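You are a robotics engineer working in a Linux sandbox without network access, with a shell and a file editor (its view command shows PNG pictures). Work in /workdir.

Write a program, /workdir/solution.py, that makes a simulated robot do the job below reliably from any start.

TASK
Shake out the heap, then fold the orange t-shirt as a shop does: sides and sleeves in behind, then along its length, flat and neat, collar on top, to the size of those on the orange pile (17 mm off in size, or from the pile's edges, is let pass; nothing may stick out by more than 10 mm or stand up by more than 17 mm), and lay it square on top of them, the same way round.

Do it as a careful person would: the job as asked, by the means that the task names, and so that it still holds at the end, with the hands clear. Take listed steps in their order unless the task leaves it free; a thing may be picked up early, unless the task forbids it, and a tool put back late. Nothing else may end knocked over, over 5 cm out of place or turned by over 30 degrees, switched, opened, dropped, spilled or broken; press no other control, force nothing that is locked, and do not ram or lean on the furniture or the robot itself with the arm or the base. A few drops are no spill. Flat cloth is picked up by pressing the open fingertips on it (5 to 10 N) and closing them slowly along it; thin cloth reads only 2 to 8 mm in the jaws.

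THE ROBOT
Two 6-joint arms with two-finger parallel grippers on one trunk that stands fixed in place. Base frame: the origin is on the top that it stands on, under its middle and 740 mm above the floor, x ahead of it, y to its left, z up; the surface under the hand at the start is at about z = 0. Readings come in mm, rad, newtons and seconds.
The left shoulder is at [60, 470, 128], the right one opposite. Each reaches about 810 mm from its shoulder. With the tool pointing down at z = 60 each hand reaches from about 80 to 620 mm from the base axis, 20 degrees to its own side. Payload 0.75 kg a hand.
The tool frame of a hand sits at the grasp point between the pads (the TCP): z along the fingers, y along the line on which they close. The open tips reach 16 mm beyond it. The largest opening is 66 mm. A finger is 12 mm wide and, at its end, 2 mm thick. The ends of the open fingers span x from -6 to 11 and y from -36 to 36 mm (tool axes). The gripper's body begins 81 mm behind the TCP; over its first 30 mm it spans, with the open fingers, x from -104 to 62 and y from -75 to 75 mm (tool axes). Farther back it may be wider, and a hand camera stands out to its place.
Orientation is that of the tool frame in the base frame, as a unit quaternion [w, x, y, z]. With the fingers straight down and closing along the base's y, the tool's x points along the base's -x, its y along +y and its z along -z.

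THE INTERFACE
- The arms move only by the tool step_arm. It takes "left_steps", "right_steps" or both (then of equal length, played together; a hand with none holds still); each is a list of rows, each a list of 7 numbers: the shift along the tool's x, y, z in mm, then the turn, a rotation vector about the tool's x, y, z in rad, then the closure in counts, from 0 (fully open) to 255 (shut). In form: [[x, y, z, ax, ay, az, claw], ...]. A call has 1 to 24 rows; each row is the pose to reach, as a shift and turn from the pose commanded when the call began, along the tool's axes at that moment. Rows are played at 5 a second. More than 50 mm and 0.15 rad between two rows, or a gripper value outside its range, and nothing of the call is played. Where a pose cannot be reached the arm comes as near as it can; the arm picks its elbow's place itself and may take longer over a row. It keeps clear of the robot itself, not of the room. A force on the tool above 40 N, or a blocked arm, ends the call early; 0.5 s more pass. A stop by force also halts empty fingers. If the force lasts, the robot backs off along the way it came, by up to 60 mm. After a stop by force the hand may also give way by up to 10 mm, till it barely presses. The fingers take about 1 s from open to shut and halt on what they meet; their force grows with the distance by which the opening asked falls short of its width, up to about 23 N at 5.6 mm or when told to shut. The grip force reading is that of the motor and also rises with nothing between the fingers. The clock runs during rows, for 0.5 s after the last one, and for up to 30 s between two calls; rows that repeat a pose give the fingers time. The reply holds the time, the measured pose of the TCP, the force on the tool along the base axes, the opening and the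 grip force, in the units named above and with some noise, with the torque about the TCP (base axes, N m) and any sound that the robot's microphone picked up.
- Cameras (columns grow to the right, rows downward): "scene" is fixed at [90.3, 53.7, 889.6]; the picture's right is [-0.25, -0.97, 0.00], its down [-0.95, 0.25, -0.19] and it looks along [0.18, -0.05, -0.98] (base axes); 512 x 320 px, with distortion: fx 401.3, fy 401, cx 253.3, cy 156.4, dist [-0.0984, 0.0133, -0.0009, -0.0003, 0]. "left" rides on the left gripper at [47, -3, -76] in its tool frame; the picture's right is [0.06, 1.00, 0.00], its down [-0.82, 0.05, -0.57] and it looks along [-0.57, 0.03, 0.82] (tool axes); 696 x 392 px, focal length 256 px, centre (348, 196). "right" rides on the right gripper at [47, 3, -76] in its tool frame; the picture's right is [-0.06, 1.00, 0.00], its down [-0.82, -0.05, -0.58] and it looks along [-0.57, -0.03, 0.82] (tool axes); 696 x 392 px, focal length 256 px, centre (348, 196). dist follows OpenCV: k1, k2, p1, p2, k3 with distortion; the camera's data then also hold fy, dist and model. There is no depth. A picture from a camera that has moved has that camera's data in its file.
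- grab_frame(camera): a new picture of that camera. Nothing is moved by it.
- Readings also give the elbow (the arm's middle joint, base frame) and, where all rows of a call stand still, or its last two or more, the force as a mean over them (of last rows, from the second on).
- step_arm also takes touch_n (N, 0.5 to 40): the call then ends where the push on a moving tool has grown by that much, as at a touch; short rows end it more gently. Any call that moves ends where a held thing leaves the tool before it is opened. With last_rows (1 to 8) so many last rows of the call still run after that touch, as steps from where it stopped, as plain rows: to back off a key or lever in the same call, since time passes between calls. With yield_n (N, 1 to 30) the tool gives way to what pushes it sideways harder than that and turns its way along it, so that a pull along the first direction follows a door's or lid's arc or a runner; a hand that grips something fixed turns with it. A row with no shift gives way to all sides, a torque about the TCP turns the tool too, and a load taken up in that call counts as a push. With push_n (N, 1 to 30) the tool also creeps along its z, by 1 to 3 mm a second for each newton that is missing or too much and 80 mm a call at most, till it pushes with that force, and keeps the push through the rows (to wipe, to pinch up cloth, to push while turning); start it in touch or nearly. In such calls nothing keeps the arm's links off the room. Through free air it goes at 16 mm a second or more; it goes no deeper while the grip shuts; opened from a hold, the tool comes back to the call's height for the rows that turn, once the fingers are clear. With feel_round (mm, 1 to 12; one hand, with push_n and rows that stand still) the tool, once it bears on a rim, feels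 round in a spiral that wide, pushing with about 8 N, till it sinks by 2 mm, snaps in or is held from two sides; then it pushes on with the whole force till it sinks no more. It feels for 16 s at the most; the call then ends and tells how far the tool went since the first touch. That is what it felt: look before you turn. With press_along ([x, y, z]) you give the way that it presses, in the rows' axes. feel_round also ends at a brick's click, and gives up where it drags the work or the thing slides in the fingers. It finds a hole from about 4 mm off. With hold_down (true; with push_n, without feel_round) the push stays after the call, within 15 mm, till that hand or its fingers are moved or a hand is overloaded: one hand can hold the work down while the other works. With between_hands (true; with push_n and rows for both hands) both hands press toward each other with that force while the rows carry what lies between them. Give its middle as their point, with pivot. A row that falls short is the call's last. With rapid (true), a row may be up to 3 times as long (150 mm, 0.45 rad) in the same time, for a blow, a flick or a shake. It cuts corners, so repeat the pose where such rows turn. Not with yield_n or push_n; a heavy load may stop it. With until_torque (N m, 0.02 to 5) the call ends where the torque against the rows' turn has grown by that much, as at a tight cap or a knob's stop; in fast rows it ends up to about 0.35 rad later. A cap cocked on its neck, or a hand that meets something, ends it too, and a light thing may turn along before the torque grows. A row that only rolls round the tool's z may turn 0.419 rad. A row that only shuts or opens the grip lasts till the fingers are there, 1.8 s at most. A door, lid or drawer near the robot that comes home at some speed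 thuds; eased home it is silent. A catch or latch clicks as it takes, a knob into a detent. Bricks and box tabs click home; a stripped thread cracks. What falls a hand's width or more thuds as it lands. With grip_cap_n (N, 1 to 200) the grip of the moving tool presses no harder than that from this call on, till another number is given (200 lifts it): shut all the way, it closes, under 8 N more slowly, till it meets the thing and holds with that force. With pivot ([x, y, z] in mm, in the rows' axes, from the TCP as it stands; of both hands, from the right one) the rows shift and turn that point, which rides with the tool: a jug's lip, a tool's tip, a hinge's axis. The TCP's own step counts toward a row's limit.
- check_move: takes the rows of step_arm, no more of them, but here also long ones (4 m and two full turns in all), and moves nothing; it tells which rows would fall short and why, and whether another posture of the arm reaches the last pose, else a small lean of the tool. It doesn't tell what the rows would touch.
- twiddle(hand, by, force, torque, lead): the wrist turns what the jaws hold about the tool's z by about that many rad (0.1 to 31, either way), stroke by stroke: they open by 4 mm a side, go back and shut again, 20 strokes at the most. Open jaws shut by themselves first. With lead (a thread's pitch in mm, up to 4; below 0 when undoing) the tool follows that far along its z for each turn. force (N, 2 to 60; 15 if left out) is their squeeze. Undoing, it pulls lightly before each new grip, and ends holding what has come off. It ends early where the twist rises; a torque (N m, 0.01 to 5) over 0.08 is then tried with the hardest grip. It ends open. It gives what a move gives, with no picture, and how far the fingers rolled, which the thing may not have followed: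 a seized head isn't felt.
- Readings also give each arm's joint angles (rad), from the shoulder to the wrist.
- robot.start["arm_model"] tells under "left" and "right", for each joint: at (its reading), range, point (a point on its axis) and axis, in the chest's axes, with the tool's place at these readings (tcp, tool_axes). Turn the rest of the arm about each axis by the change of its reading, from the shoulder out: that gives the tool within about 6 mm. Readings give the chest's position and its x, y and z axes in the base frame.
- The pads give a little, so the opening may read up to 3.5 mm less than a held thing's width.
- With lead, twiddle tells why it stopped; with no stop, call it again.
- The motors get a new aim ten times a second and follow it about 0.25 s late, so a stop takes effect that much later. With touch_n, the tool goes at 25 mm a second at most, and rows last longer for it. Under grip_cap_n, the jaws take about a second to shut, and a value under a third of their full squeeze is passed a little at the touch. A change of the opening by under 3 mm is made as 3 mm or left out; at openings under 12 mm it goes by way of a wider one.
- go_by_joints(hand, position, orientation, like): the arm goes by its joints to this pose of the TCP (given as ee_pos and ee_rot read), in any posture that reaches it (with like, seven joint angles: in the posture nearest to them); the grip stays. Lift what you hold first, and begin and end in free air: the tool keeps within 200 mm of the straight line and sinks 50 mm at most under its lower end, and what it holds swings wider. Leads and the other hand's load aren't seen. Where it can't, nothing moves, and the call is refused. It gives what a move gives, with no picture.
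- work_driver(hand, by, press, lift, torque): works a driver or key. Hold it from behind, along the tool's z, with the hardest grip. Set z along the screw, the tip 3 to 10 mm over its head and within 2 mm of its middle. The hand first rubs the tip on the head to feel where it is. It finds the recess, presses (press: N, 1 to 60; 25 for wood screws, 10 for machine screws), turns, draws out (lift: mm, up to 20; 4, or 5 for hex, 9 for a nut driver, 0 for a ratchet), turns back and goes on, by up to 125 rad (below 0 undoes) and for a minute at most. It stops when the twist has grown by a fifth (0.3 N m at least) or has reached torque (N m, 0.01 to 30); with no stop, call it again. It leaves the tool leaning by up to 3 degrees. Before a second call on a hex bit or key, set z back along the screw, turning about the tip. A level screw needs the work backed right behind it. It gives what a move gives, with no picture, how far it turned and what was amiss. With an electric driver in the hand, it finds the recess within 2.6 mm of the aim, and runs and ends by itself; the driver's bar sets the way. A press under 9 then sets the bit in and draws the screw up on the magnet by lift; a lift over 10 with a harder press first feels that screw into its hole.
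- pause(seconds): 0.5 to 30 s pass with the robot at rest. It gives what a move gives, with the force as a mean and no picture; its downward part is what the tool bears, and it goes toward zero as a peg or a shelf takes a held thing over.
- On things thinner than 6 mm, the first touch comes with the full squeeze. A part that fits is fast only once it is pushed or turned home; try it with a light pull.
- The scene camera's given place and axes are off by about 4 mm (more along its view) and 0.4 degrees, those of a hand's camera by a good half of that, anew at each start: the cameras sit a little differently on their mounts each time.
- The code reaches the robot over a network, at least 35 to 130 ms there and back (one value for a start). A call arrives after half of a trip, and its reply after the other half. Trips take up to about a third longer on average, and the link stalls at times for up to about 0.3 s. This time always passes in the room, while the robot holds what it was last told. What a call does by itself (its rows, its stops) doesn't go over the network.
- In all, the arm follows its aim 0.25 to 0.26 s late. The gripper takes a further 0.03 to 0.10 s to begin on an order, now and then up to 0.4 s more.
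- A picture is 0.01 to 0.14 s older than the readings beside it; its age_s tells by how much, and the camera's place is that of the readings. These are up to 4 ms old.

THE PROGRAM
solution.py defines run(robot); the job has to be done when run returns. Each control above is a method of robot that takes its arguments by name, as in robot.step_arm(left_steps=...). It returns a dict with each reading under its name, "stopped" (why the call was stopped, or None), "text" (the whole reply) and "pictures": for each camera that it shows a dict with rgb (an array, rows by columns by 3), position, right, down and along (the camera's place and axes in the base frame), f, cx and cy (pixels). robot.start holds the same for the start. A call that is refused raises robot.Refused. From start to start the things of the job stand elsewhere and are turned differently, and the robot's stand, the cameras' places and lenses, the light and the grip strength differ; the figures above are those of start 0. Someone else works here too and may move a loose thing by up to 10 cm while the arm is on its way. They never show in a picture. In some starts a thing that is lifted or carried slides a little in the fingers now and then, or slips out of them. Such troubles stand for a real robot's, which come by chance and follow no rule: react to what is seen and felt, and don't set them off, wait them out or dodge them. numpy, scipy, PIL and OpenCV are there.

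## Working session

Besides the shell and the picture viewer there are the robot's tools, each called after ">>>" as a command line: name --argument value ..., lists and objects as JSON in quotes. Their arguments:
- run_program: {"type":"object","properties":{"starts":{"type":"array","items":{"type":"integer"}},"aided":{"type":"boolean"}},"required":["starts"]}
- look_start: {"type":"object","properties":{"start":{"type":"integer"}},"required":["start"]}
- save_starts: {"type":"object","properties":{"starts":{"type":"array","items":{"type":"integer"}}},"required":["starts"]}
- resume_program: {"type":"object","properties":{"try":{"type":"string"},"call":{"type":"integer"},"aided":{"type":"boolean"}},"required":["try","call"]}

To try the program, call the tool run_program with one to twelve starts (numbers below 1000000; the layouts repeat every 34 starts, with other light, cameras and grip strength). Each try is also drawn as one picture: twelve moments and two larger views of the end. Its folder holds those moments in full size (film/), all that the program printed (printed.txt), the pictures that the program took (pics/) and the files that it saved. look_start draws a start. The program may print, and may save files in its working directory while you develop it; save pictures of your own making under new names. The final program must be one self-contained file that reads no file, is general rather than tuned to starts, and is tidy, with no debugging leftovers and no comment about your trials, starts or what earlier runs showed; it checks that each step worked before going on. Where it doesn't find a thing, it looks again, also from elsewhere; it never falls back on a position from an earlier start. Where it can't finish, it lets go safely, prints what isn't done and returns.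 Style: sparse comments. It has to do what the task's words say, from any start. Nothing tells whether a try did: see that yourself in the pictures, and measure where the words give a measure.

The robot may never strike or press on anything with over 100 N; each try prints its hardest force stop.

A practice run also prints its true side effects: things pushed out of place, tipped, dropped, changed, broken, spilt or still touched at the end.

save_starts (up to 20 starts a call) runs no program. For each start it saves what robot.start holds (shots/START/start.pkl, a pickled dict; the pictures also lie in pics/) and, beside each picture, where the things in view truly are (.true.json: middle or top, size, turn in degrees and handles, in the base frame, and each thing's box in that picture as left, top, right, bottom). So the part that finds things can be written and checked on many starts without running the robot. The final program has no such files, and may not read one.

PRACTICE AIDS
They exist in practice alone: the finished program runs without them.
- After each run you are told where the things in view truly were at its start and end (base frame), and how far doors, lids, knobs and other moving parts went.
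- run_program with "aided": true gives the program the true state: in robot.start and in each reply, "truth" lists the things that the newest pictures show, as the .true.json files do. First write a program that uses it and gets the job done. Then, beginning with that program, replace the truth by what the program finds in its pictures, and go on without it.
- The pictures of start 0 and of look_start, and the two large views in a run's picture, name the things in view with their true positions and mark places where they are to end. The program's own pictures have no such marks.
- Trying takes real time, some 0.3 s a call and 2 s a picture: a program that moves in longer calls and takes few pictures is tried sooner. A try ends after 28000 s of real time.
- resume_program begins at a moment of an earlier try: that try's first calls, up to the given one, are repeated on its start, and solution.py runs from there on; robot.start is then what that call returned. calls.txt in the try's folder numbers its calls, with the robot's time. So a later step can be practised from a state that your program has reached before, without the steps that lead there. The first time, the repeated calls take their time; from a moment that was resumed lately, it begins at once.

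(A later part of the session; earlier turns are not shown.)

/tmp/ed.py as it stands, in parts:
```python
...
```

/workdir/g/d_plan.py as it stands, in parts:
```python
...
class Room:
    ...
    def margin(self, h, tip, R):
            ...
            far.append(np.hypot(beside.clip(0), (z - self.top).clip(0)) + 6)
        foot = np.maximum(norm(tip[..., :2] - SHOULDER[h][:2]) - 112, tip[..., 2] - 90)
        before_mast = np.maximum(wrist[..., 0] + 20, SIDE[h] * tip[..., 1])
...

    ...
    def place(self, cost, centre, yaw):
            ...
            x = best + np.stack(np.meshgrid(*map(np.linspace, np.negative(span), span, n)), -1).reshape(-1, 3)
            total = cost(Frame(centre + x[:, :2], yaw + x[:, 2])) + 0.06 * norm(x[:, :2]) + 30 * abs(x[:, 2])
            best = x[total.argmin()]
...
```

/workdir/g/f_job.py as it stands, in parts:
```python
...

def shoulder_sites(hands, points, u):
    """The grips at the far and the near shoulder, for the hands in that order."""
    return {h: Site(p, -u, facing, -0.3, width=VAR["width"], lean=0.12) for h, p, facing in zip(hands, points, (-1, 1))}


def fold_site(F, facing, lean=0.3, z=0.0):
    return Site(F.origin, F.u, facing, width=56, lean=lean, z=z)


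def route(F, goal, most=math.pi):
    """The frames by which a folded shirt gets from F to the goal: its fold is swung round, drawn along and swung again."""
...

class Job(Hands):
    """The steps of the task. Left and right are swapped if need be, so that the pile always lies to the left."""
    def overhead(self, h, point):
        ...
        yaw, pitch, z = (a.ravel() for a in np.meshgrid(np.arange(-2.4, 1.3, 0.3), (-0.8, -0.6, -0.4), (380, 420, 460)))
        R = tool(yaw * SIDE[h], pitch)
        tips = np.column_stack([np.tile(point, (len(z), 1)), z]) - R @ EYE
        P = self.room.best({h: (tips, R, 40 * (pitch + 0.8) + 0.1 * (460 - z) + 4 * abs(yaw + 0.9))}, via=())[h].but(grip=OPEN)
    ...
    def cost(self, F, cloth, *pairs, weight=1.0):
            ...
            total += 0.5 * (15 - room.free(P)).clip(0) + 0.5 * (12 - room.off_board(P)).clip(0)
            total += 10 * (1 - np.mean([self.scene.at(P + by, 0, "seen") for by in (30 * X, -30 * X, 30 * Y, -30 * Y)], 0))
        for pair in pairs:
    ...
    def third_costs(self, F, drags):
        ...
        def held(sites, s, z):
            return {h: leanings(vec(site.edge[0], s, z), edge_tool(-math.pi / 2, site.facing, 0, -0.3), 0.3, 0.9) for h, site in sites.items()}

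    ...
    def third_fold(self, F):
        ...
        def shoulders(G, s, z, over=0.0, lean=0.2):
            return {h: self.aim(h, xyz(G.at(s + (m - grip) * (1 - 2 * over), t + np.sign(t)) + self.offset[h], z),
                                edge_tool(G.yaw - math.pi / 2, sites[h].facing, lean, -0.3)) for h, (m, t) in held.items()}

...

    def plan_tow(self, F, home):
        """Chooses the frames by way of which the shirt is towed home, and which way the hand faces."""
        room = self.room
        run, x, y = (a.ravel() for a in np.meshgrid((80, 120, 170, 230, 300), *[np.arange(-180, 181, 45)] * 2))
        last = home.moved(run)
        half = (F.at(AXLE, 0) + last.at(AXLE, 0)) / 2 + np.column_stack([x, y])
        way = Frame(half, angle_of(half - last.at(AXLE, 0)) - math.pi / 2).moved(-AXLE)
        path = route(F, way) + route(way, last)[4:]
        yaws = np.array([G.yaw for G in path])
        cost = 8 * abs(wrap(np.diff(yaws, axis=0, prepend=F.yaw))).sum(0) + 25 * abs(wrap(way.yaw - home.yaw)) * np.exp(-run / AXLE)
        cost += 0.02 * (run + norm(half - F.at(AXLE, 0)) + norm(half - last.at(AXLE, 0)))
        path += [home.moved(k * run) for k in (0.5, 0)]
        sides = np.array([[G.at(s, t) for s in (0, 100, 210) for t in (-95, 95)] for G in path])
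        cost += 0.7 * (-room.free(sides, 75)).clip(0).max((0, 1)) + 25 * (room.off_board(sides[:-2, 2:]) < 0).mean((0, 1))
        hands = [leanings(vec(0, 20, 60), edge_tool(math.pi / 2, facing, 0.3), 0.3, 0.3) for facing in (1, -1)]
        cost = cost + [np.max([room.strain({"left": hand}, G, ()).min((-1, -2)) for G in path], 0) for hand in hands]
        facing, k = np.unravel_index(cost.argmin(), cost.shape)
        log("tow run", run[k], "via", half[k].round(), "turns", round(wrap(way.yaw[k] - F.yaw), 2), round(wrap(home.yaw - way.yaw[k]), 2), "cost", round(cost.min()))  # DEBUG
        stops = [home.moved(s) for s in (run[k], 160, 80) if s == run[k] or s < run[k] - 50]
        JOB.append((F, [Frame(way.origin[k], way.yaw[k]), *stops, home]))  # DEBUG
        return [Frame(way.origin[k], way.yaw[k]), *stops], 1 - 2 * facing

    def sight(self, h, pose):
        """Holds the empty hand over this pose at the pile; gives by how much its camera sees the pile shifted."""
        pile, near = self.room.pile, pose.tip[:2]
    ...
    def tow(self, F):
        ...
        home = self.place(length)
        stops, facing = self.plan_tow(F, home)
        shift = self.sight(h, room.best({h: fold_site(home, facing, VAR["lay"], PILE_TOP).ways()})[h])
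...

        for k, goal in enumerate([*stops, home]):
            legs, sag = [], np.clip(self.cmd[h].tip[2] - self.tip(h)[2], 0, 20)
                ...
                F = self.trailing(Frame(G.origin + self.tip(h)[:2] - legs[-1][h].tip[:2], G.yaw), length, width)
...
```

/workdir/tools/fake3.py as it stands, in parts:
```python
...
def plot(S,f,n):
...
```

View /workdir/view/a.png

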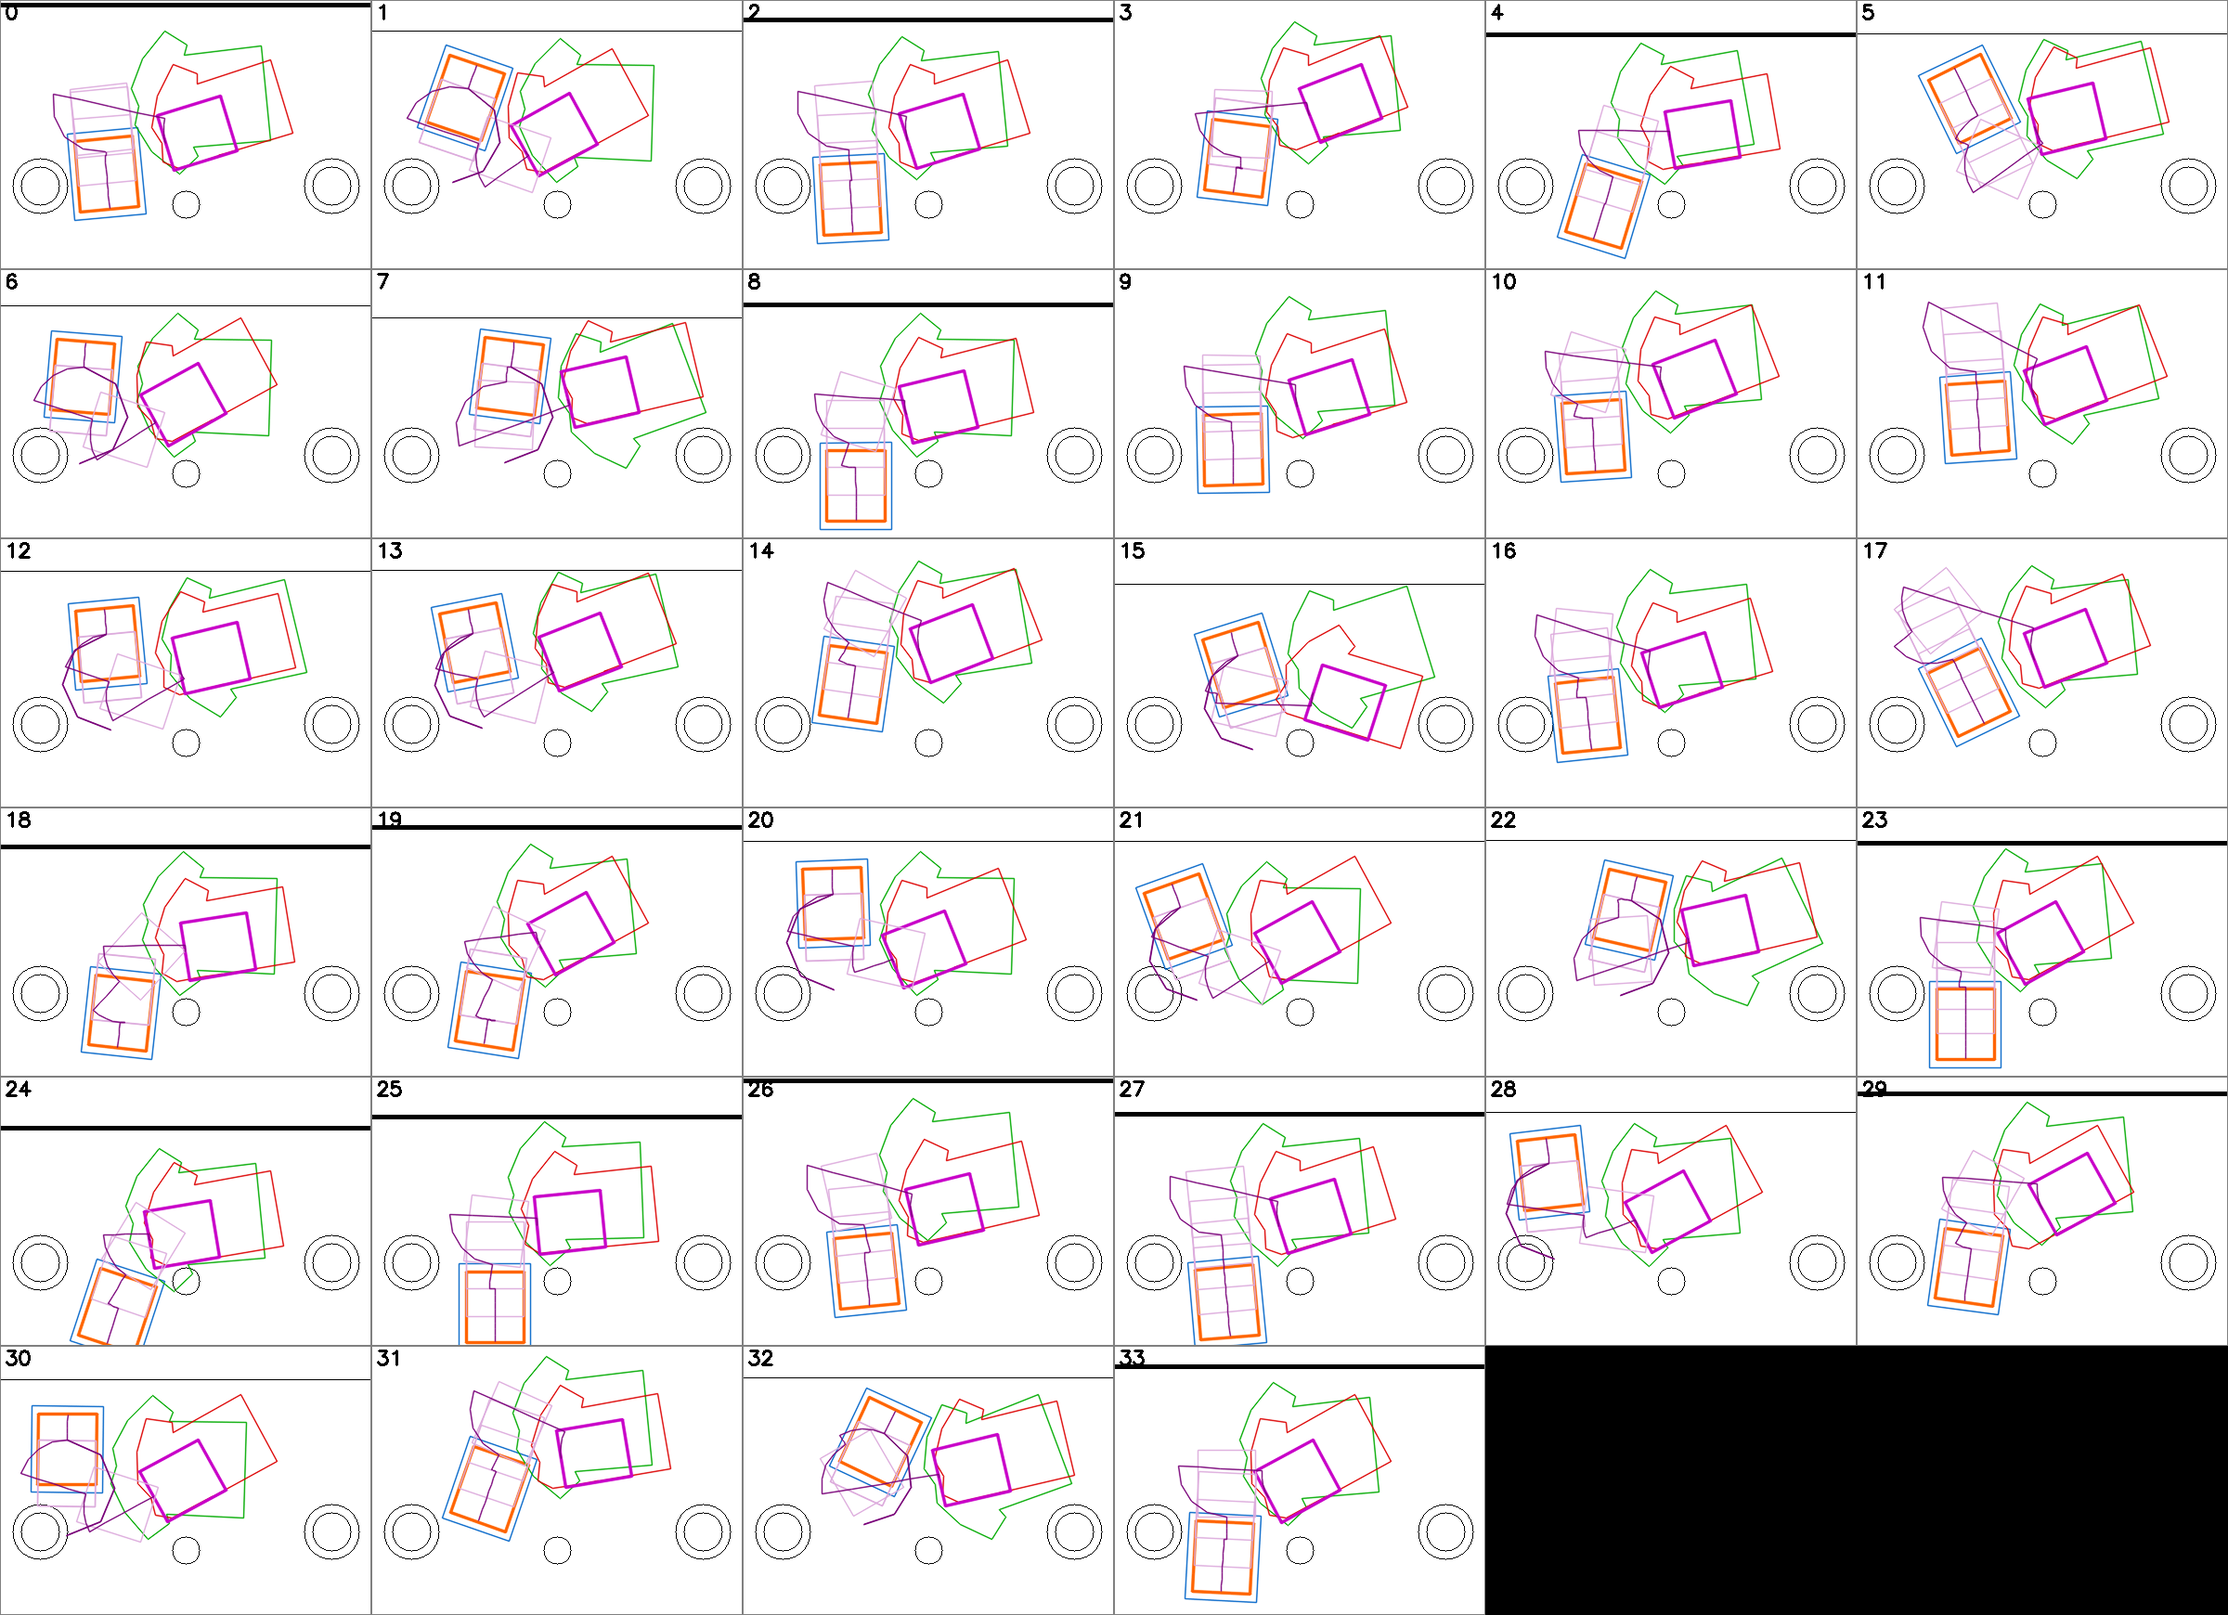

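```bash
cd /workdir; cat > /tmp/e3.py <<'E'
import sys; sys.path.insert(0,'/workdir/tools')
from ed import *
f='/workdir/g/f_job.py'
between(f,'def shoulder_sites(','def fold_site(','''def shoulder_sites(hands, points, u):
    """The grips at the far and the near shoulder, for the hands in that order."""
    return {h: Site(p, -u, SIDE[h], 0.4 if hands == HANDS else -0.3, width=VAR["width"], lean=0.12) for h, p in zip(hands, points)}


''')
between(f,'def route(','class Job(','''def route(F, goal, via=None, lead=None, n=60):
    """The frames by which a folded shirt, towed by its fold, gets from F to the goal; its axle runs along a Bezier curve."""
    start, end = F.at(AXLE, 0), goal.at(AXLE, 0)
    span = norm(end - start)[..., None]
    lead = span / 4 if lead is None else lead
    points = np.stack(np.broadcast_arrays(start, start - np.minimum(span / 4, 50) * F.u, (start + end) / 2 + (0 if via is None else via), end + lead * goal.u, end))
    t = np.linspace(0, 1, n + 1)[:, None]

    def bezier(P):
        k = np.arange(len(P))
        return np.tensordot([math.comb(k[-1], i) for i in k] * t**k * (1 - t) ** k[::-1], P, 1)

    return Frame(bezier(points), angle_of(bezier(np.diff(points, axis=0))) + math.pi / 2).moved(-AXLE)


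def spaced(path):
    """The frames of a route, some 25 mm of the hand's way apart."""
    way = np.cumsum(norm(np.diff(path.origin, axis=0)))
    picks = np.searchsorted(way, np.linspace(0, way[-1], 2 + int(way[-1] / 25))[1:] - 1e-6) + 1
    return [Frame(path.origin[k], path.yaw[k]) for k in picks]


''')
sub(f,'edge_tool(-math.pi / 2, site.facing, 0, -0.3), 0.3, 0.9)','edge_tool(-math.pi / 2, site.facing, 0, site.pitch), 0.3, 0.9)')
sub(f,'sites[h].facing, lean, -0.3))','sites[h].facing, lean, sites[h].pitch))')
between(f,'    def plan_tow(','    def sight(','''    def plan_tow(self, F, home):
        """Chooses the curve to the last straight run, that run's length, and which way the hand faces."""
        room, offsets = self.room, np.arange(-300, 301, 75)
        run, lead, x, y = (a.ravel() for a in np.meshgrid((80, 120, 170, 230, 300), (30, 90, 160), offsets, offsets))
        via = np.column_stack([x, y])
        path = route(F, home.moved(run), via, lead[:, None], 20)
        turn, step = wrap(np.diff(path.yaw, axis=0)), norm(np.diff(path.at(AXLE, 0), axis=0))
        left = run + np.cumsum(step[::-1], 0)[::-1]
        cost = 0.02 * left[0] + (abs(turn) * (8 + 30 * np.exp(-left / AXLE)) + 300 * turn**2 / (step + 40 * abs(turn))).sum(0)
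        sides = np.array([path.at(s, t) for s in (0, 100, 210) for t in (-95, 95)])
        cost += 0.7 * (-room.free(sides, 75)).clip(0).max((0, 1)) + 25 * (room.off_board(sides[2:]) < 0).mean((0, 1))
        costs, rest = [], home.moved(np.multiply.outer((0.5, 0), run))
        path = Frame(np.concatenate([path.origin, rest.origin]), np.concatenate([path.yaw, np.full((2, len(run)), home.yaw)]))
        for facing in (1, -1):
            roll = np.unwrap(wrap(path.yaw + (1 - facing) * math.pi / 2 - angle_of(path.origin - SHOULDER["left"][:2])), axis=0)
            hand = leanings(vec(0, 20, 70), edge_tool(math.pi / 2, facing, 0.3), 0.3, 0.3)
            strain = room.strain({"left": hand}, Frame(path.origin[::2], path.yaw[::2]), ()).min((-1, -2))
            costs.append(cost + strain.max(0) + 200 * (abs(roll).max(0) - 2.65).clip(0))
        facing, k = np.unravel_index(np.argmin(costs), (2, len(run)))
        log("tow run", run[k], "lead", lead[k], "via", via[k], "facing", facing, "cost", round(np.min(costs)))  # DEBUG
        JOB.append((F, home, run[k], via[k], lead[k]))  # DEBUG
        return (via[k], lead[k]), run[k], 1 - 2 * facing

''')
sub(f,'stops, facing = self.plan_tow(F, home)','curve, run, facing = self.plan_tow(F, home)')
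between(f,'        for k, goal in enumerate([*stops','        self.settle({h: xyz(legs[-1][h].tip, PILE_TOP + 17)})','''        for stop in (run, *(s for s in (160, 80) if s < run - 50), 0):
            legs, sag = [], np.clip(self.cmd[h].tip[2] - self.tip(h)[2], 0, 20)
            for G in spaced(route(F, home.moved(stop), *curve)):
                height = max(height, np.interp(room.off_board(G.at(0, vec(-95, 0, 95))).min(), (20, 80), (VAR["high"], 0)))
                up = 1 if stop else min(norm(G.origin - home.origin) / 70, 1)
                legs.append(pose(G, up * (height + sag) + (1 - up) * (PILE_TOP + 24), (1 - up) * (VAR["lay"] - 0.3)))
            if curve:
                legs.insert(0, {h: Pose(xyz(self.cmd[h].tip, legs[0][h].tip[2]), self.cmd[h].R)})
            self.move(*legs)
            if stop:
                F, curve = self.trailing(Frame(G.origin + self.tip(h)[:2] - legs[-1][h].tip[:2], G.yaw), length, width), ()
''')
sub(f,"        R = tool(yaw * SIDE[h], pitch)\n","        R, out = tool(yaw * SIDE[h], pitch), point - SHOULDER[h][:2]\n        point = point - unit(out) * max(norm(out) - 500, 0)\n")
sub(f,'total += 10 * (1 - np.mean','total += 15 * (1 - np.mean')
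f='/workdir/g/d_plan.py'
sub(f,'foot = np.maximum(norm(tip[..., :2] - SHOULDER[h][:2]) - 112, tip[..., 2] - 90)','foot = np.maximum(np.minimum(norm(tip[..., :2] - SHOULDER[h][:2]) - 112, norm(tip[..., :2]) - 55), tip[..., 2] - 90)')
sub(f,'0.06 * norm(x[:, :2]) + 30','0.08 * norm(x[:, :2]) + 30')
f='/workdir/tools/fake3.py'
between(f,'        F,stops=S.JOB[-1]','        cv2.polylines(im,[px(np.array(P))]','''        F,home,run,via,lead=S.JOB[-1];R=[(0,-93),(0,93),(215,93),(215,-93)];poly(F,R,(200,0,200),2)
        Gs=S.spaced(S.route(F,home.moved(run),via,lead));P=[F.origin]+[G.origin for G in Gs]+[home.origin]
        for G in Gs[::-5]: poly(G,R,(220,170,220))
''')
sub(f,"""'    hidden'))]} strains""","""'    hidden'))]} strains""")
E
python3 /tmp/e3.py; time OMP_NUM_THREADS=1 python3 tools/fake3.py 2>&1 | sed -e "s/'stack [^']*', //" -e "s/'over [^']*'//" -e 's/t=[0-9]* cpu=//' | cut -c1-300
```

```text
0 8.3 lim 646 pile [  99. -257.] [ 215. -150.] 0.35 c0 [ 360. -258.] 0.1 c16 [ 320. -318.] 0.23 c50 ['strip 429 186 order 0 drag 250 cost 25', 'stack 231 184 [226.  76.] -2.92'] strains [6, 0, 0, 0, 0, 4, 0, 6]
un(f)
                                          ~~~~~^^^
  File "all", line 1263, in run
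  File "/workdir/tools/fake3.py", line 91, in new
    r=old(job,*a);fn(job,r);return r
  File "all", line 1197, in tow
  File "all", line 1161, in plan_tow
  File "all", line 614, in strain
  File "all", line 121, in ways
  File "all", line 79, in spin
  File "scipy/spatial/transform/_rotation.pyx", line 1428, in scipy.spatial.transform._rotation.Rotation.from_euler
  File "scipy/spatial/transform/_rotation.pyx", line 541, in scipy.spatial.transform._rotation._format_angles
ValueError: Expected `angles` to be at most 2-dimensional with width equal to number of axes specified, got (12, 1215, 2) for shape
1 8.1 lim 562 pile [345. 298.] [ 215. -150.] 0.35 c0 [ 260. -290.] -0.1 c30 [ 270. -318.] 0.1 c51 ['strip 429 186 order 0 drag 290 cost 25', 'stack 230 184 [224. 121.] -3.04'] strains [5, 0, 0, 0, 0, 5, 0, 5]
un(f)
                                          ~~~~~^^^
  File "all", line 1263, in run
  File "/workdir/tools/fake3.py", line 91, in new
    r=old(job,*a);fn(job,r);return r
  File "all", line 1197, in tow
  File "all", line 1161, in plan_tow
  File "all", line 614, in strain
  File "all", line 121, in ways
  File "all", line 79, in spin
  File "scipy/spatial/transform/_rotation.pyx", line 1428, in scipy.spatial.transform._rotation.Rotation.from_euler
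  File "scipy/spatial/transform/_rotation.pyx", line 541, in scipy.spatial.transform._rotation._format_angles
ValueError: Expected `angles` to be at most 2-dimensional with width equal to number of axes specified, got (12, 1215, 2) for shape
2 7.8 lim 598 pile [  20. -252.] [ 165. -150.] 0.35 c4 [ 360. -258.] 0.1 c16 [ 320. -300.] 0.23 c50 ['strip 430 186 order 0 drag 230 cost 25', 'stack 231 184 [232.  74.] -2.92'] strains [4, 0, 0, 0, 0, 2, 0, 4]
      folded: gap -28 row 2 [[274.0, -97.0, 156.0], [211.0, -149.0, 128.0]]
un(f)
                                          ~~~~~^^^
  File "all", line 1263, in run
  File "/workdir/tools/fake3.py", line 91, in new
    r=old(job,*a);fn(job,r);return r
  File "all", line 1197, in tow
  File "all", line 1161, in plan_tow
  File "all", line 614, in strain
  File "all", line 121, in ways
  File "all", line 79, in spin
  File "scipy/spatial/transform/_rotation.pyx", line 1428, in scipy.spatial.transform._rotation.Rotation.from_euler
  File "scipy/spatial/transform/_rotation.pyx", line 541, in scipy.spatial.transform._rotation._format_angles
ValueError: Expected `angles` to be at most 2-dimensional with width equal to number of axes specified, got (12, 1215, 2) for shape
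3 8.2 lim 742 pile [ 150. -202.] [ 233. -150.] 0.35 c1 [ 392. -308.] 0.1 c20 [ 406. -350.] 0.37 c56 ['strip 430 185 order 0 drag 190 cost 28', 'stack 230 184 [277. -29.] -2.77'] strains [5, 4, 0, 0, 0, 6, 0, 5]
un(f)
                                          ~~~~~^^^
  File "all", line 1263, in run
  File "/workdir/tools/fake3.py", line 91, in new
    r=old(job,*a);fn(job,r);return r
  File "all", line 1197, in tow
  File "all", line 1161, in plan_tow
  File "all", line 614, in strain
  File "all", line 121, in ways
  File "all", line 79, in spin
  File "scipy/spatial/transform/_rotation.pyx", line 1428, in scipy.spatial.transform._rotation.Rotation.from_euler
  File "scipy/spatial/transform/_rotation.pyx", line 541, in scipy.spatial.transform._rotation._format_angles
ValueError: Expected `angles` to be at most 2-dimensional with width equal to number of axes specified, got (12, 1215, 2) for shape
4 8.2 lim 550 pile [  -7. -217.] [ 115. -150.] 0.35 c8 [ 296. -290.] -0.03 c29 [ 270. -332.] 0.1 c68 ['strip 430 186 order 0 drag 290 cost 25', 'stack 230 184 [223. 111.] -3.04'] strains [4, 0, 0, 0, 0, 14, 0, 4]
      folded: gap -30 row 3 [[236.0, -74.0, 160.0], [175.0, -106.0, 129.0]]
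un(f)
                                          ~~~~~^^^
  File "all", line 1263, in run
  File "/workdir/tools/fake3.py", line 91, in new
    r=old(job,*a);fn(job,r);return r
  File "all", line 1197, in tow
  File "all", line 1161, in plan_tow
  File "all", line 614, in strain
  File "all", line 121, in ways
  File "all", line 79, in spin
  File "scipy/spatial/transform/_rotation.pyx", line 1428, in scipy.spatial.transform._rotation.Rotation.from_euler
  File "scipy/spatial/transform/_rotation.pyx", line 541, in scipy.spatial.transform._rotation._format_angles
ValueError: Expected `angles` to be at most 2-dimensional with width equal to number of axes specified, got (12, 1215, 2) for shape
5 8.0 lim 552 pile [341. 236.] [ 233. -200.] 0.35 c4 [ 378. -354.] 0.23 c30 [ 338. -382.] 0.23 c62 ['strip 429 186 order 0 drag 250 cost 30', 'stack 230 184 [243.  11.] -2.91'] strains [6, 0, 0, 0, 0, 7, 0, 6]
un(f)
                                          ~~~~~^^^
  File "all", line 1263, in run
  File "/workdir/tools/fake3.py", line 91, in new
    r=old(job,*a);fn(job,r);return r
  File "all", line 1197, in tow
  File "all", line 1161, in plan_tow
  File "all", line 614, in strain
  File "all", line 121, in ways
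  File "all", line 79, in spin
  File "scipy/spatial/transform/_rotation.pyx", line 1428, in scipy.spatial.transform._rotation.Rotation.from_euler
  File "scipy/spatial/transform/_rotation.pyx", line 541, in scipy.spatial.transform._rotation._format_angles
ValueError: Expected `angles` to be at most 2-dimensional with width equal to number of axes specified, got (12, 1215, 2) for shape
6 8.0 lim 542 pile [314. 333.] [ 215. -150.] 0.35 c0 [ 278. -272.] -0.03 c25 [ 270. -318.] 0.1 c51 ['strip 430 186 order 0 drag 290 cost 26', 'stack 232 184 [221. 123.] -3.04'] strains [5, 0, 0, 0, 0, 5, 0, 5]
un(f)
                                          ~~~~~^^^
  File "all", line 1263, in run
  File "/workdir/tools/fake3.py", line 91, in new
    r=old(job,*a);fn(job,r);return r
  File "all", line 1197, in tow
  File "all", line 1161, in plan_tow
  File "all", line 614, in strain
  File "all", line 121, in ways
  File "all", line 79, in spin
  File "scipy/spatial/transform/_rotation.pyx", line 1428, in scipy.spatial.transform._rotation.Rotation.from_euler
  File "scipy/spatial/transform/_rotation.pyx", line 541, in scipy.spatial.transform._rotation._format_angles
ValueError: Expected `angles` to be at most 2-dimensional with width equal to number of axes specified, got (12, 1215, 2) for shape
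7 8.5 lim 504 pile [315. 154.] [ 183. -250.] 0.35 c8 [ 342. -426.] 0.36 c48 [ 320. -450.] 0.23 c74 ['strip 430 186 order 0 drag 270 cost 31', 'stack 232 184 [223. -37.] -2.92'] strains [7, 14, 0, 0, 0, 10, 4, 7]
un(f)
                                          ~~~~~^^^
  File "all", line 1263, in run
  File "/workdir/tools/fake3.py", line 91, in new
    r=old(job,*a);fn(job,r);return r
  File "all", line 1197, in tow
  File "all", line 1161, in plan_tow
  File "all", line 614, in strain
  File "all", line 121, in ways
  File "all", line 79, in spin
  File "scipy/spatial/transform/_rotation.pyx", line 1428, in scipy.spatial.transform._rotation.Rotation.from_euler
  File "scipy/spatial/transform/_rotation.pyx", line 541, in scipy.spatial.transform._rotation._format_angles
ValueError: Expected `angles` to be at most 2-dimensional with width equal to number of axes specified, got (12, 1215, 2) for shape
8 7.9 lim 548 pile [ -40. -235.] [ 115. -150.] 0.35 c8 [ 278. -272.] -0.03 c25 [ 288. -318.] 0.24 c61 ['strip 430 185 order 0 drag 250 cost 31', 'stack 231 184 [192.  74.] -2.91'] strains [2, 0, 0, 0, 0, 2, 4, 2]
un(f)
                                          ~~~~~^^^
  File "all", line 1263, in run
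  File "/workdir/tools/fake3.py", line 91, in new
    r=old(job,*a);fn(job,r);return r
  File "all", line 1197, in tow
  File "all", line 1161, in plan_tow
  File "all", line 614, in strain
  File "all", line 121, in ways
  File "all", line 79, in spin
  File "scipy/spatial/transform/_rotation.pyx", line 1428, in scipy.spatial.transform._rotation.Rotation.from_euler
  File "scipy/spatial/transform/_rotation.pyx", line 541, in scipy.spatial.transform._rotation._format_angles
ValueError: Expected `angles` to be at most 2-dimensional with width equal to number of axes specified, got (12, 1215, 2) for shape
9 8.1 lim 690 pile [  78. -217.] [ 215. -150.] 0.35 c0 [ 374. -290.] 0.1 c15 [ 402. -350.] 0.37 c54 ['strip 429 185 order 0 drag 250 cost 26', 'stack 231 183 [252.  27.] -2.77'] strains [5, 4, 0, 0, 0, 6, 0, 5]
un(f)
                                          ~~~~~^^^
  File "all", line 1263, in run
  File "/workdir/tools/fake3.py", line 91, in new
    r=old(job,*a);fn(job,r);return r
  File "all", line 1197, in tow
  File "all", line 1161, in plan_tow
  File "all", line 614, in strain
  File "all", line 121, in ways
  File "all", line 79, in spin
  File "scipy/spatial/transform/_rotation.pyx", line 1428, in scipy.spatial.transform._rotation.Rotation.from_euler
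  File "scipy/spatial/transform/_rotation.pyx", line 541, in scipy.spatial.transform._rotation._format_angles
ValueError: Expected `angles` to be at most 2-dimensional with width equal to number of axes specified, got (12, 1215, 2) for shape
10 8.2 lim 742 pile [ 120. -252.] [ 215. -150.] 0.35 c0 [ 392. -276.] 0.1 c17 [ 388. -264.] 0.37 c48 ['strip 430 185 order 0 drag 170 cost 24', 'stack 230 184 [267.  39.] -2.77'] strains [6, 6, 0, 0, 0, 1, 0, 6]
un(f)
                                          ~~~~~^^^
  File "all", line 1263, in run
  File "/workdir/tools/fake3.py", line 91, in new
    r=old(job,*a);fn(job,r);return r
  File "all", line 1197, in tow
  File "all", line 1161, in plan_tow
  File "all", line 614, in strain
  File "all", line 121, in ways
  File "all", line 79, in spin
  File "scipy/spatial/transform/_rotation.pyx", line 1428, in scipy.spatial.transform._rotation.Rotation.from_euler
  File "scipy/spatial/transform/_rotation.pyx", line 541, in scipy.spatial.transform._rotation._format_angles
ValueError: Expected `angles` to be at most 2-dimensional with width equal to number of axes specified, got (12, 1215, 2) for shape
11 8.6 lim 752 pile [ 181. -209.] [ 215. -182.] 0.35 c3 [ 392. -340.] 0.23 c21 [ 402. -368.] 0.37 c58 ['strip 429 184 order 0 drag 270 cost 25', 'stack 231 183 [246.  26.] -2.77'] strains [6, 0, 0, 0, 0, 6, 0, 6]
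un(f)
                                          ~~~~~^^^
  File "all", line 1263, in run
  File "/workdir/tools/fake3.py", line 91, in new
    r=old(job,*a);fn(job,r);return r
  File "all", line 1197, in tow
  File "all", line 1161, in plan_tow
  File "all", line 614, in strain
  File "all", line 121, in ways
  File "all", line 79, in spin
  File "scipy/spatial/transform/_rotation.pyx", line 1428, in scipy.spatial.transform._rotation.Rotation.from_euler
  File "scipy/spatial/transform/_rotation.pyx", line 541, in scipy.spatial.transform._rotation._format_angles
ValueError: Expected `angles` to be at most 2-dimensional with width equal to number of axes specified, got (12, 1215, 2) for shape
12 8.4 lim 556 pile [321. 254.] [ 215. -150.] 0.35 c0 [ 378. -354.] 0.23 c30 [ 302. -332.] 0.17 c54 ['strip 431 185 order 0 drag 210 cost 28', 'stack 232 184 [239.  28.] -2.97'] strains [6, 0, 0, 0, 0, 5, 0, 6]
un(f)
                                          ~~~~~^^^
  File "all", line 1263, in run
  File "/workdir/tools/fake3.py", line 91, in new
    r=old(job,*a);fn(job,r);return r
  File "all", line 1197, in tow
  File "all", line 1161, in plan_tow
  File "all", line 614, in strain
  File "all", line 121, in ways
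  File "all", line 79, in spin
  File "scipy/spatial/transform/_rotation.pyx", line 1428, in scipy.spatial.transform._rotation.Rotation.from_euler
  File "scipy/spatial/transform/_rotation.pyx", line 541, in scipy.spatial.transform._rotation._format_angles
ValueError: Expected `angles` to be at most 2-dimensional with width equal to number of axes specified, got (12, 1215, 2) for shape
13 8.6 lim 560 pile [324. 267.] [ 215. -150.] 0.35 c0 [ 396. -354.] 0.23 c29 [ 302. -332.] 0.17 c54 ['strip 430 186 order 0 drag 210 cost 28', 'stack 232 183 [238.  25.] -2.97'] strains [6, 0, 0, 0, 0, 5, 0, 6]
un(f)
                                          ~~~~~^^^
  File "all", line 1263, in run
  File "/workdir/tools/fake3.py", line 91, in new
    r=old(job,*a);fn(job,r);return r
  File "all", line 1197, in tow
  File "all", line 1161, in plan_tow
  File "all", line 614, in strain
  File "all", line 121, in ways
  File "all", line 79, in spin
  File "scipy/spatial/transform/_rotation.pyx", line 1428, in scipy.spatial.transform._rotation.Rotation.from_euler
  File "scipy/spatial/transform/_rotation.pyx", line 541, in scipy.spatial.transform._rotation._format_angles
ValueError: Expected `angles` to be at most 2-dimensional with width equal to number of axes specified, got (12, 1215, 2) for shape
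14 9.6 lim 742 pile [ 190. -245.] [ 197. -164.] 0.35 c4 [ 392. -326.] 0.1 c37 [ 306. -332.] 0.1 c69 ['    hidden [ 486. -250.]', '    hidden [ 450. -305.]', '    hidden [ 450. -305.]', 'strip 429 185 order 0 drag 230 cost 31', 'stack 230 183 [268.  48.] -3.04'] strains [6, 11, 0, 10, 0, 5, 0, 5, 7, 
un(f)
                                          ~~~~~^^^
  File "all", line 1263, in run
  File "/workdir/tools/fake3.py", line 91, in new
    r=old(job,*a);fn(job,r);return r
  File "all", line 1197, in tow
  File "all", line 1161, in plan_tow
  File "all", line 614, in strain
  File "all", line 121, in ways
  File "all", line 79, in spin
  File "scipy/spatial/transform/_rotation.pyx", line 1428, in scipy.spatial.transform._rotation.Rotation.from_euler
  File "scipy/spatial/transform/_rotation.pyx", line 541, in scipy.spatial.transform._rotation._format_angles
ValueError: Expected `angles` to be at most 2-dimensional with width equal to number of axes specified, got (12, 1215, 2) for shape
15 8.5 lim 514 pile [252. 191.] [ 197. -218.] 0.35 c6 [ 360. -390.] 0.3 c38 [ 320. -418.] 0.16 c71 ['strip 429 185 order 0 drag 250 cost 32', 'stack 232 184 [251. -19.] -2.98'] strains [6, 27, 0, 0, 0, 13, 1, 6]
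un(f)
                                          ~~~~~^^^
  File "all", line 1263, in run
  File "/workdir/tools/fake3.py", line 91, in new
    r=old(job,*a);fn(job,r);return r
  File "all", line 1197, in tow
  File "all", line 1161, in plan_tow
  File "all", line 614, in strain
  File "all", line 121, in ways
  File "all", line 79, in spin
  File "scipy/spatial/transform/_rotation.pyx", line 1428, in scipy.spatial.transform._rotation.Rotation.from_euler
  File "scipy/spatial/transform/_rotation.pyx", line 541, in scipy.spatial.transform._rotation._format_angles
ValueError: Expected `angles` to be at most 2-dimensional with width equal to number of axes specified, got (12, 1215, 2) for shape
16 8.0 lim 698 pile [  89. -270.] [ 215. -150.] 0.35 c0 [ 360. -258.] 0.1 c16 [ 320. -318.] 0.23 c49 ['strip 429 186 order 0 drag 250 cost 26', 'stack 233 183 [223.  77.] -2.91'] strains [6, 0, 0, 0, 0, 4, 0, 6]
< truncated lines 228-255 >
...210.] [ 101. -164.] 0.35 c9 [ 278. -272.] -0.03 c34 [ 252. -336.] 0.23 c77 ['strip 430 185 order 0 drag 250 cost 30', 'stack 231 183 [158.  56.] -2.91'] strains [4, 0, 0, 0, 0, 1, 7, 4]
un(f)
                                          ~~~~~^^^
  File "all", line 1263, in run
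  File "/workdir/tools/fake3.py", line 91, in new
    r=old(job,*a);fn(job,r);return r
  File "all", line 1197, in tow
  File "all", line 1161, in plan_tow
  File "all", line 614, in strain
  File "all", line 121, in ways
  File "all", line 79, in spin
  File "scipy/spatial/transform/_rotation.pyx", line 1428, in scipy.spatial.transform._rotation.Rotation.from_euler
  File "scipy/spatial/transform/_rotation.pyx", line 541, in scipy.spatial.transform._rotation._format_angles
ValueError: Expected `angles` to be at most 2-dimensional with width equal to number of axes specified, got (12, 1215, 2) for shape
19 8.1 lim 598 pile [   6. -219.] [ 165. -150.] 0.35 c4 [ 360. -258.] 0.1 c16 [ 370. -250.] 0.5 c64 ['strip 429 186 order 0 drag 190 cost 25', 'stack 231 184 [202.  51.] -2.64'] strains [4, 5, 0, 0, 0, 1, 4, 4]
un(f)
                                          ~~~~~^^^
  File "all", line 1263, in run
  File "/workdir/tools/fake3.py", line 91, in new
    r=old(job,*a);fn(job,r);return r
  File "all", line 1197, in tow
  File "all", line 1161, in plan_tow
  File "all", line 614, in strain
  File "all", line 121, in ways
  File "all", line 79, in spin
  File "scipy/spatial/transform/_rotation.pyx", line 1428, in scipy.spatial.transform._rotation.Rotation.from_euler
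  File "scipy/spatial/transform/_rotation.pyx", line 541, in scipy.spatial.transform._rotation._format_angles
ValueError: Expected `angles` to be at most 2-dimensional with width equal to number of axes specified, got (12, 1215, 2) for shape
20 7.8 lim 552 pile [351. 309.] [ 215. -150.] 0.35 c0 [ 278. -272.] -0.03 c25 [ 270. -318.] 0.1 c51 ['strip 429 186 order 0 drag 250 cost 28', 'stack 231 184 [228.  81.] -3.04'] strains [5, 0, 0, 0, 0, 5, 0, 5]
un(f)
                                          ~~~~~^^^
  File "all", line 1263, in run
  File "/workdir/tools/fake3.py", line 91, in new
    r=old(job,*a);fn(job,r);return r
  File "all", line 1197, in tow
  File "all", line 1161, in plan_tow
  File "all", line 614, in strain
  File "all", line 121, in ways
  File "all", line 79, in spin
  File "scipy/spatial/transform/_rotation.pyx", line 1428, in scipy.spatial.transform._rotation.Rotation.from_euler
  File "scipy/spatial/transform/_rotation.pyx", line 541, in scipy.spatial.transform._rotation._format_angles
ValueError: Expected `angles` to be at most 2-dimensional with width equal to number of axes specified, got (12, 1215, 2) for shape
21 7.7 lim 554 pile [309. 376.] [ 215. -150.] 0.35 c0 [ 246. -190.] -0.03 c24 [ 270. -318.] 0.1 c51 ['strip 430 185 order 0 drag 290 cost 25', 'stack 230 184 [223. 123.] -3.05'] strains [5, 0, 0, 0, 0, 5, 0, 5]
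un(f)
                                          ~~~~~^^^
  File "all", line 1263, in run
  File "/workdir/tools/fake3.py", line 91, in new
    r=old(job,*a);fn(job,r);return r
  File "all", line 1197, in tow
  File "all", line 1161, in plan_tow
  File "all", line 614, in strain
  File "all", line 121, in ways
  File "all", line 79, in spin
  File "scipy/spatial/transform/_rotation.pyx", line 1428, in scipy.spatial.transform._rotation.Rotation.from_euler
  File "scipy/spatial/transform/_rotation.pyx", line 541, in scipy.spatial.transform._rotation._format_angles
ValueError: Expected `angles` to be at most 2-dimensional with width equal to number of axes specified, got (12, 1215, 2) for shape
22 8.5 lim 554 pile [331. 136.] [ 183. -250.] 0.35 c8 [ 360. -422.] 0.44 c50 [ 334. -450.] 0.23 c75 ['strip 430 186 order 0 drag 270 cost 37', 'stack 232 184 [235. -34.] -2.92'] strains [7, 1, 0, 0, 0, 13, 5, 7]
un(f)
                                          ~~~~~^^^
  File "all", line 1263, in run
  File "/workdir/tools/fake3.py", line 91, in new
    r=old(job,*a);fn(job,r);return r
  File "all", line 1197, in tow
  File "all", line 1161, in plan_tow
  File "all", line 614, in strain
  File "all", line 121, in ways
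  File "all", line 79, in spin
  File "scipy/spatial/transform/_rotation.pyx", line 1428, in scipy.spatial.transform._rotation.Rotation.from_euler
  File "scipy/spatial/transform/_rotation.pyx", line 541, in scipy.spatial.transform._rotation._format_angles
ValueError: Expected `angles` to be at most 2-dimensional with width equal to number of axes specified, got (12, 1215, 2) for shape
23 8.2 lim 546 pile [ -40. -250.] [ 115. -150.] 0.35 c8 [ 328. -208.] 0.1 c18 [ 370. -250.] 0.5 c77 ['strip 429 186 order 0 drag 250 cost 25', 'stack 231 183 [174. 100.] -2.64'] strains [2, 0, 0, 0, 2, 15, 4, 2]
un(f)
                                          ~~~~~^^^
  File "all", line 1263, in run
  File "/workdir/tools/fake3.py", line 91, in new
    r=old(job,*a);fn(job,r);return r
  File "all", line 1197, in tow
  File "all", line 1161, in plan_tow
  File "all", line 614, in strain
  File "all", line 121, in ways
  File "all", line 79, in spin
  File "scipy/spatial/transform/_rotation.pyx", line 1428, in scipy.spatial.transform._rotation.Rotation.from_euler
  File "scipy/spatial/transform/_rotation.pyx", line 541, in scipy.spatial.transform._rotation._format_angles
ValueError: Expected `angles` to be at most 2-dimensional with width equal to number of axes specified, got (12, 1215, 2) for shape
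24 8.2 lim 496 pile [ -96. -222.] [  65. -150.] 0.35 c12 [ 228. -240.] 0.1 c38 [ 188. -318.] 0.1 c73 ['strip 430 185 order 0 drag 290 cost 31', 'stack 231 184 [142. 124.] -3.04'] strains [1, 0, 0, 0, 0, 1, 8, 2]
      dropped: left -23 row 4 [[-15.0, 28.0, 36.0]]
      dropped: left -44 row 3 [[-45.0, 38.0, 18.0]]
      dropped: left -25 row 1 [[19.0, 59.0, 138.0]]
      folded: gap -7 row 3 [[123.0, -52.0, 171.0], [89.0, -93.0, 129.0]]
un(f)
                                          ~~~~~^^^
  File "all", line 1263, in run
  File "/workdir/tools/fake3.py", line 91, in new
    r=old(job,*a);fn(job,r);return r
  File "all", line 1197, in tow
  File "all", line 1161, in plan_tow
  File "all", line 614, in strain
  File "all", line 121, in ways
  File "all", line 79, in spin
  File "scipy/spatial/transform/_rotation.pyx", line 1428, in scipy.spatial.transform._rotation.Rotation.from_euler
  File "scipy/spatial/transform/_rotation.pyx", line 541, in scipy.spatial.transform._rotation._format_angles
ValueError: Expected `angles` to be at most 2-dimensional with width equal to number of axes specified, got (12, 1215, 2) for shape
25 8.4 lim 532 pile [ -85. -200.] [ 101. -150.] 0.35 c9 [ 278. -272.] -0.03 c33 [ 270. -300.] 0.24 c59 ['strip 429 184 order 0 drag 230 cost 31', 'stack 230 183 [178.  74.] -2.91'] strains [2, 0, 0, 0, 0, 0, 5, 2]
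un(f)
                                          ~~~~~^^^
  File "all", line 1263, in run
  File "/workdir/tools/fake3.py", line 91, in new
    r=old(job,*a);fn(job,r);return r
  File "all", line 1197, in tow
  File "all", line 1161, in plan_tow
  File "all", line 614, in strain
  File "all", line 121, in ways
  File "all", line 79, in spin
  File "scipy/spatial/transform/_rotation.pyx", line 1428, in scipy.spatial.transform._rotation.Rotation.from_euler
  File "scipy/spatial/transform/_rotation.pyx", line 541, in scipy.spatial.transform._rotation._format_angles
ValueError: Expected `angles` to be at most 2-dimensional with width equal to number of axes specified, got (12, 1215, 2) for shape
26 7.9 lim 650 pile [  33. -202.] [ 215. -150.] 0.35 c0 [ 374. -276.] 0.1 c17 [ 402. -282.] 0.43 c51 ['strip 429 185 order 0 drag 250 cost 20', 'stack 232 184 [229.  83.] -2.71'] strains [4, 0, 0, 0, 0, 2, 0, 4]
un(f)
                                          ~~~~~^^^
  File "all", line 1263, in run
  File "/workdir/tools/fake3.py", line 91, in new
    r=old(job,*a);fn(job,r);return r
  File "all", line 1197, in tow
  File "all", line 1161, in plan_tow
  File "all", line 614, in strain
  File "all", line 121, in ways
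  File "all", line 79, in spin
  File "scipy/spatial/transform/_rotation.pyx", line 1428, in scipy.spatial.transform._rotation.Rotation.from_euler
  File "scipy/spatial/transform/_rotation.pyx", line 541, in scipy.spatial.transform._rotation._format_angles
ValueError: Expected `angles` to be at most 2-dimensional with width equal to number of axes specified, got (12, 1215, 2) for shape
27 8.4 lim 540 pile [ -70. -235.] [  97. -150.] 0.35 c9 [ 310. -208.] 0.1 c17 [ 270. -300.] 0.23 c59 ['strip 429 186 order 0 drag 230 cost 32', 'stack 230 184 [181.  75.] -2.92'] strains [2, 0, 0, 0, 0, 1, 5, 2]
un(f)
                                          ~~~~~^^^
  File "all", line 1263, in run
  File "/workdir/tools/fake3.py", line 91, in new
    r=old(job,*a);fn(job,r);return r
  File "all", line 1197, in tow
  File "all", line 1161, in plan_tow
  File "all", line 614, in strain
  File "all", line 121, in ways
  File "all", line 79, in spin
  File "scipy/spatial/transform/_rotation.pyx", line 1428, in scipy.spatial.transform._rotation.Rotation.from_euler
  File "scipy/spatial/transform/_rotation.pyx", line 541, in scipy.spatial.transform._rotation._format_angles
ValueError: Expected `angles` to be at most 2-dimensional with width equal to number of axes specified, got (12, 1215, 2) for shape
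28 8.3 lim 548 pile [351. 392.] [ 215. -150.] 0.35 c0 [ 328. -226.] 0.1 c17 [ 388. -286.] 0.43 c47 ['strip 430 185 order 0 drag 310 cost 20', 'stack 231 183 [191. 136.] -2.7'] strains [4, 0, 0, 0, 0, 1, 0, 4]
un(f)
                                          ~~~~~^^^
  File "all", line 1263, in run
  File "/workdir/tools/fake3.py", line 91, in new
    r=old(job,*a);fn(job,r);return r
  File "all", line 1197, in tow
  File "all", line 1161, in plan_tow
  File "all", line 614, in strain
  File "all", line 121, in ways
  File "all", line 79, in spin
  File "scipy/spatial/transform/_rotation.pyx", line 1428, in scipy.spatial.transform._rotation.Rotation.from_euler
  File "scipy/spatial/transform/_rotation.pyx", line 541, in scipy.spatial.transform._rotation._format_angles
ValueError: Expected `angles` to be at most 2-dimensional with width equal to number of axes specified, got (12, 1215, 2) for shape
29 8.9 lim 606 pile [  46. -238.] [ 165. -150.] 0.35 c4 [ 396. -354.] 0.23 c30 [ 370. -250.] 0.5 c53 ['strip 430 185 order 0 drag 190 cost 27', 'stack 231 184 [203.  51.] -2.64'] strains [5, 0, 0, 0, 0, 0, 4, 5]
      dropped: right -7 row 1 [[474.0, -382.0, 495.0]]
un(f)
                                          ~~~~~^^^
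  File "all", line 1263, in run
  File "/workdir/tools/fake3.py", line 91, in new
    r=old(job,*a);fn(job,r);return r
  File "all", line 1197, in tow
  File "all", line 1161, in plan_tow
  File "all", line 614, in strain
  File "all", line 121, in ways
  File "all", line 79, in spin
  File "scipy/spatial/transform/_rotation.pyx", line 1428, in scipy.spatial.transform._rotation.Rotation.from_euler
  File "scipy/spatial/transform/_rotation.pyx", line 541, in scipy.spatial.transform._rotation._format_angles
ValueError: Expected `angles` to be at most 2-dimensional with width equal to number of axes specified, got (12, 1215, 2) for shape
30 8.6 lim 552 pile [327. 384.] [ 215. -150.] 0.35 c0 [ 260. -190.] -0.03 c21 [ 388. -250.] 0.36 c47 ['strip 428 185 order 0 drag 290 cost 19', 'stack 231 183 [228. 162.] -2.78'] strains [5, 0, 0, 0, 0, 2, 0, 5]
un(f)
                                          ~~~~~^^^
  File "all", line 1263, in run
  File "/workdir/tools/fake3.py", line 91, in new
    r=old(job,*a);fn(job,r);return r
  File "all", line 1197, in tow
  File "all", line 1161, in plan_tow
  File "all", line 614, in strain
  File "all", line 121, in ways
  File "all", line 79, in spin
  File "scipy/spatial/transform/_rotation.pyx", line 1428, in scipy.spatial.transform._rotation.Rotation.from_euler
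  File "scipy/spatial/transform/_rotation.pyx", line 541, in scipy.spatial.transform._rotation._format_angles
ValueError: Expected `angles` to be at most 2-dimensional with width equal to number of axes specified, got (12, 1215, 2) for shape
31 9.1 lim 760 pile [ 199. -219.] [ 201. -218.] 0.35 c6 [ 428. -290.] 0.1 c41 [ 434. -350.] 0.43 c70 ['strip 430 185 order 0 drag 250 cost 26', 'stack 230 184 [264.  16.] -2.71'] strains [6, 0, 0, 0, 0, 6, 0, 6]
un(f)
                                          ~~~~~^^^
  File "all", line 1263, in run
  File "/workdir/tools/fake3.py", line 91, in new
    r=old(job,*a);fn(job,r);return r
  File "all", line 1197, in tow
  File "all", line 1161, in plan_tow
  File "all", line 614, in strain
  File "all", line 121, in ways
  File "all", line 79, in spin
  File "scipy/spatial/transform/_rotation.pyx", line 1428, in scipy.spatial.transform._rotation.Rotation.from_euler
  File "scipy/spatial/transform/_rotation.pyx", line 541, in scipy.spatial.transform._rotation._format_angles
ValueError: Expected `angles` to be at most 2-dimensional with width equal to number of axes specified, got (12, 1215, 2) for shape
32 8.7 lim 558 pile [351. 156.] [ 201. -218.] 0.35 c6 [ 360. -408.] 0.36 c42 [  70. -332.] -0.3 c82 ['strip 429 186 order 1 drag 210 cost 25', 'stack 231 184 [175.  16.] 2.84'] strains [7, 26, 0, 0, 4, 10, 0, 7]
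un(f)
                                          ~~~~~^^^
  File "all", line 1263, in run
  File "/workdir/tools/fake3.py", line 91, in new
    r=old(job,*a);fn(job,r);return r
  File "all", line 1197, in tow
  File "all", line 1161, in plan_tow
  File "all", line 614, in strain
  File "all", line 121, in ways
  File "all", line 79, in spin
  File "scipy/spatial/transform/_rotation.pyx", line 1428, in scipy.spatial.transform._rotation.Rotation.from_euler
  File "scipy/spatial/transform/_rotation.pyx", line 541, in scipy.spatial.transform._rotation._format_angles
ValueError: Expected `angles` to be at most 2-dimensional with width equal to number of axes specified, got (12, 1215, 2) for shape
33 8.3 lim 594 pile [ -23. -249.] [ 165. -150.] 0.35 c4 [ 360. -258.] 0.1 c16 [ 270. -318.] 0.1 c51 ['strip 429 185 order 0 drag 290 cost 26', 'stack 231 183 [223. 120.] -3.04'] strains [2, 0, 0, 0, 0, 5, 0, 3]
      folded: gap -15 row 2 [[237.0, -67.0, 156.0], [175.0, -94.0, 129.0]]
un(f)
                                          ~~~~~^^^
  File "all", line 1263, in run
  File "/workdir/tools/fake3.py", line 91, in new
    r=old(job,*a);fn(job,r);return r
  File "all", line 1197, in tow
  File "all", line 1161, in plan_tow
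  File "all", line 614, in strain
  File "all", line 121, in ways
  File "all", line 79, in spin
  File "scipy/spatial/transform/_rotation.pyx", line 1428, in scipy.spatial.transform._rotation.Rotation.from_euler
  File "scipy/spatial/transform/_rotation.pyx", line 541, in scipy.spatial.transform._rotation._format_angles
ValueError: Expected `angles` to be at most 2-dimensional with width equal to number of axes specified, got (12, 1215, 2) for shape
real	3m20.276s
user	6m13.134s
sys	0m17.520s
```

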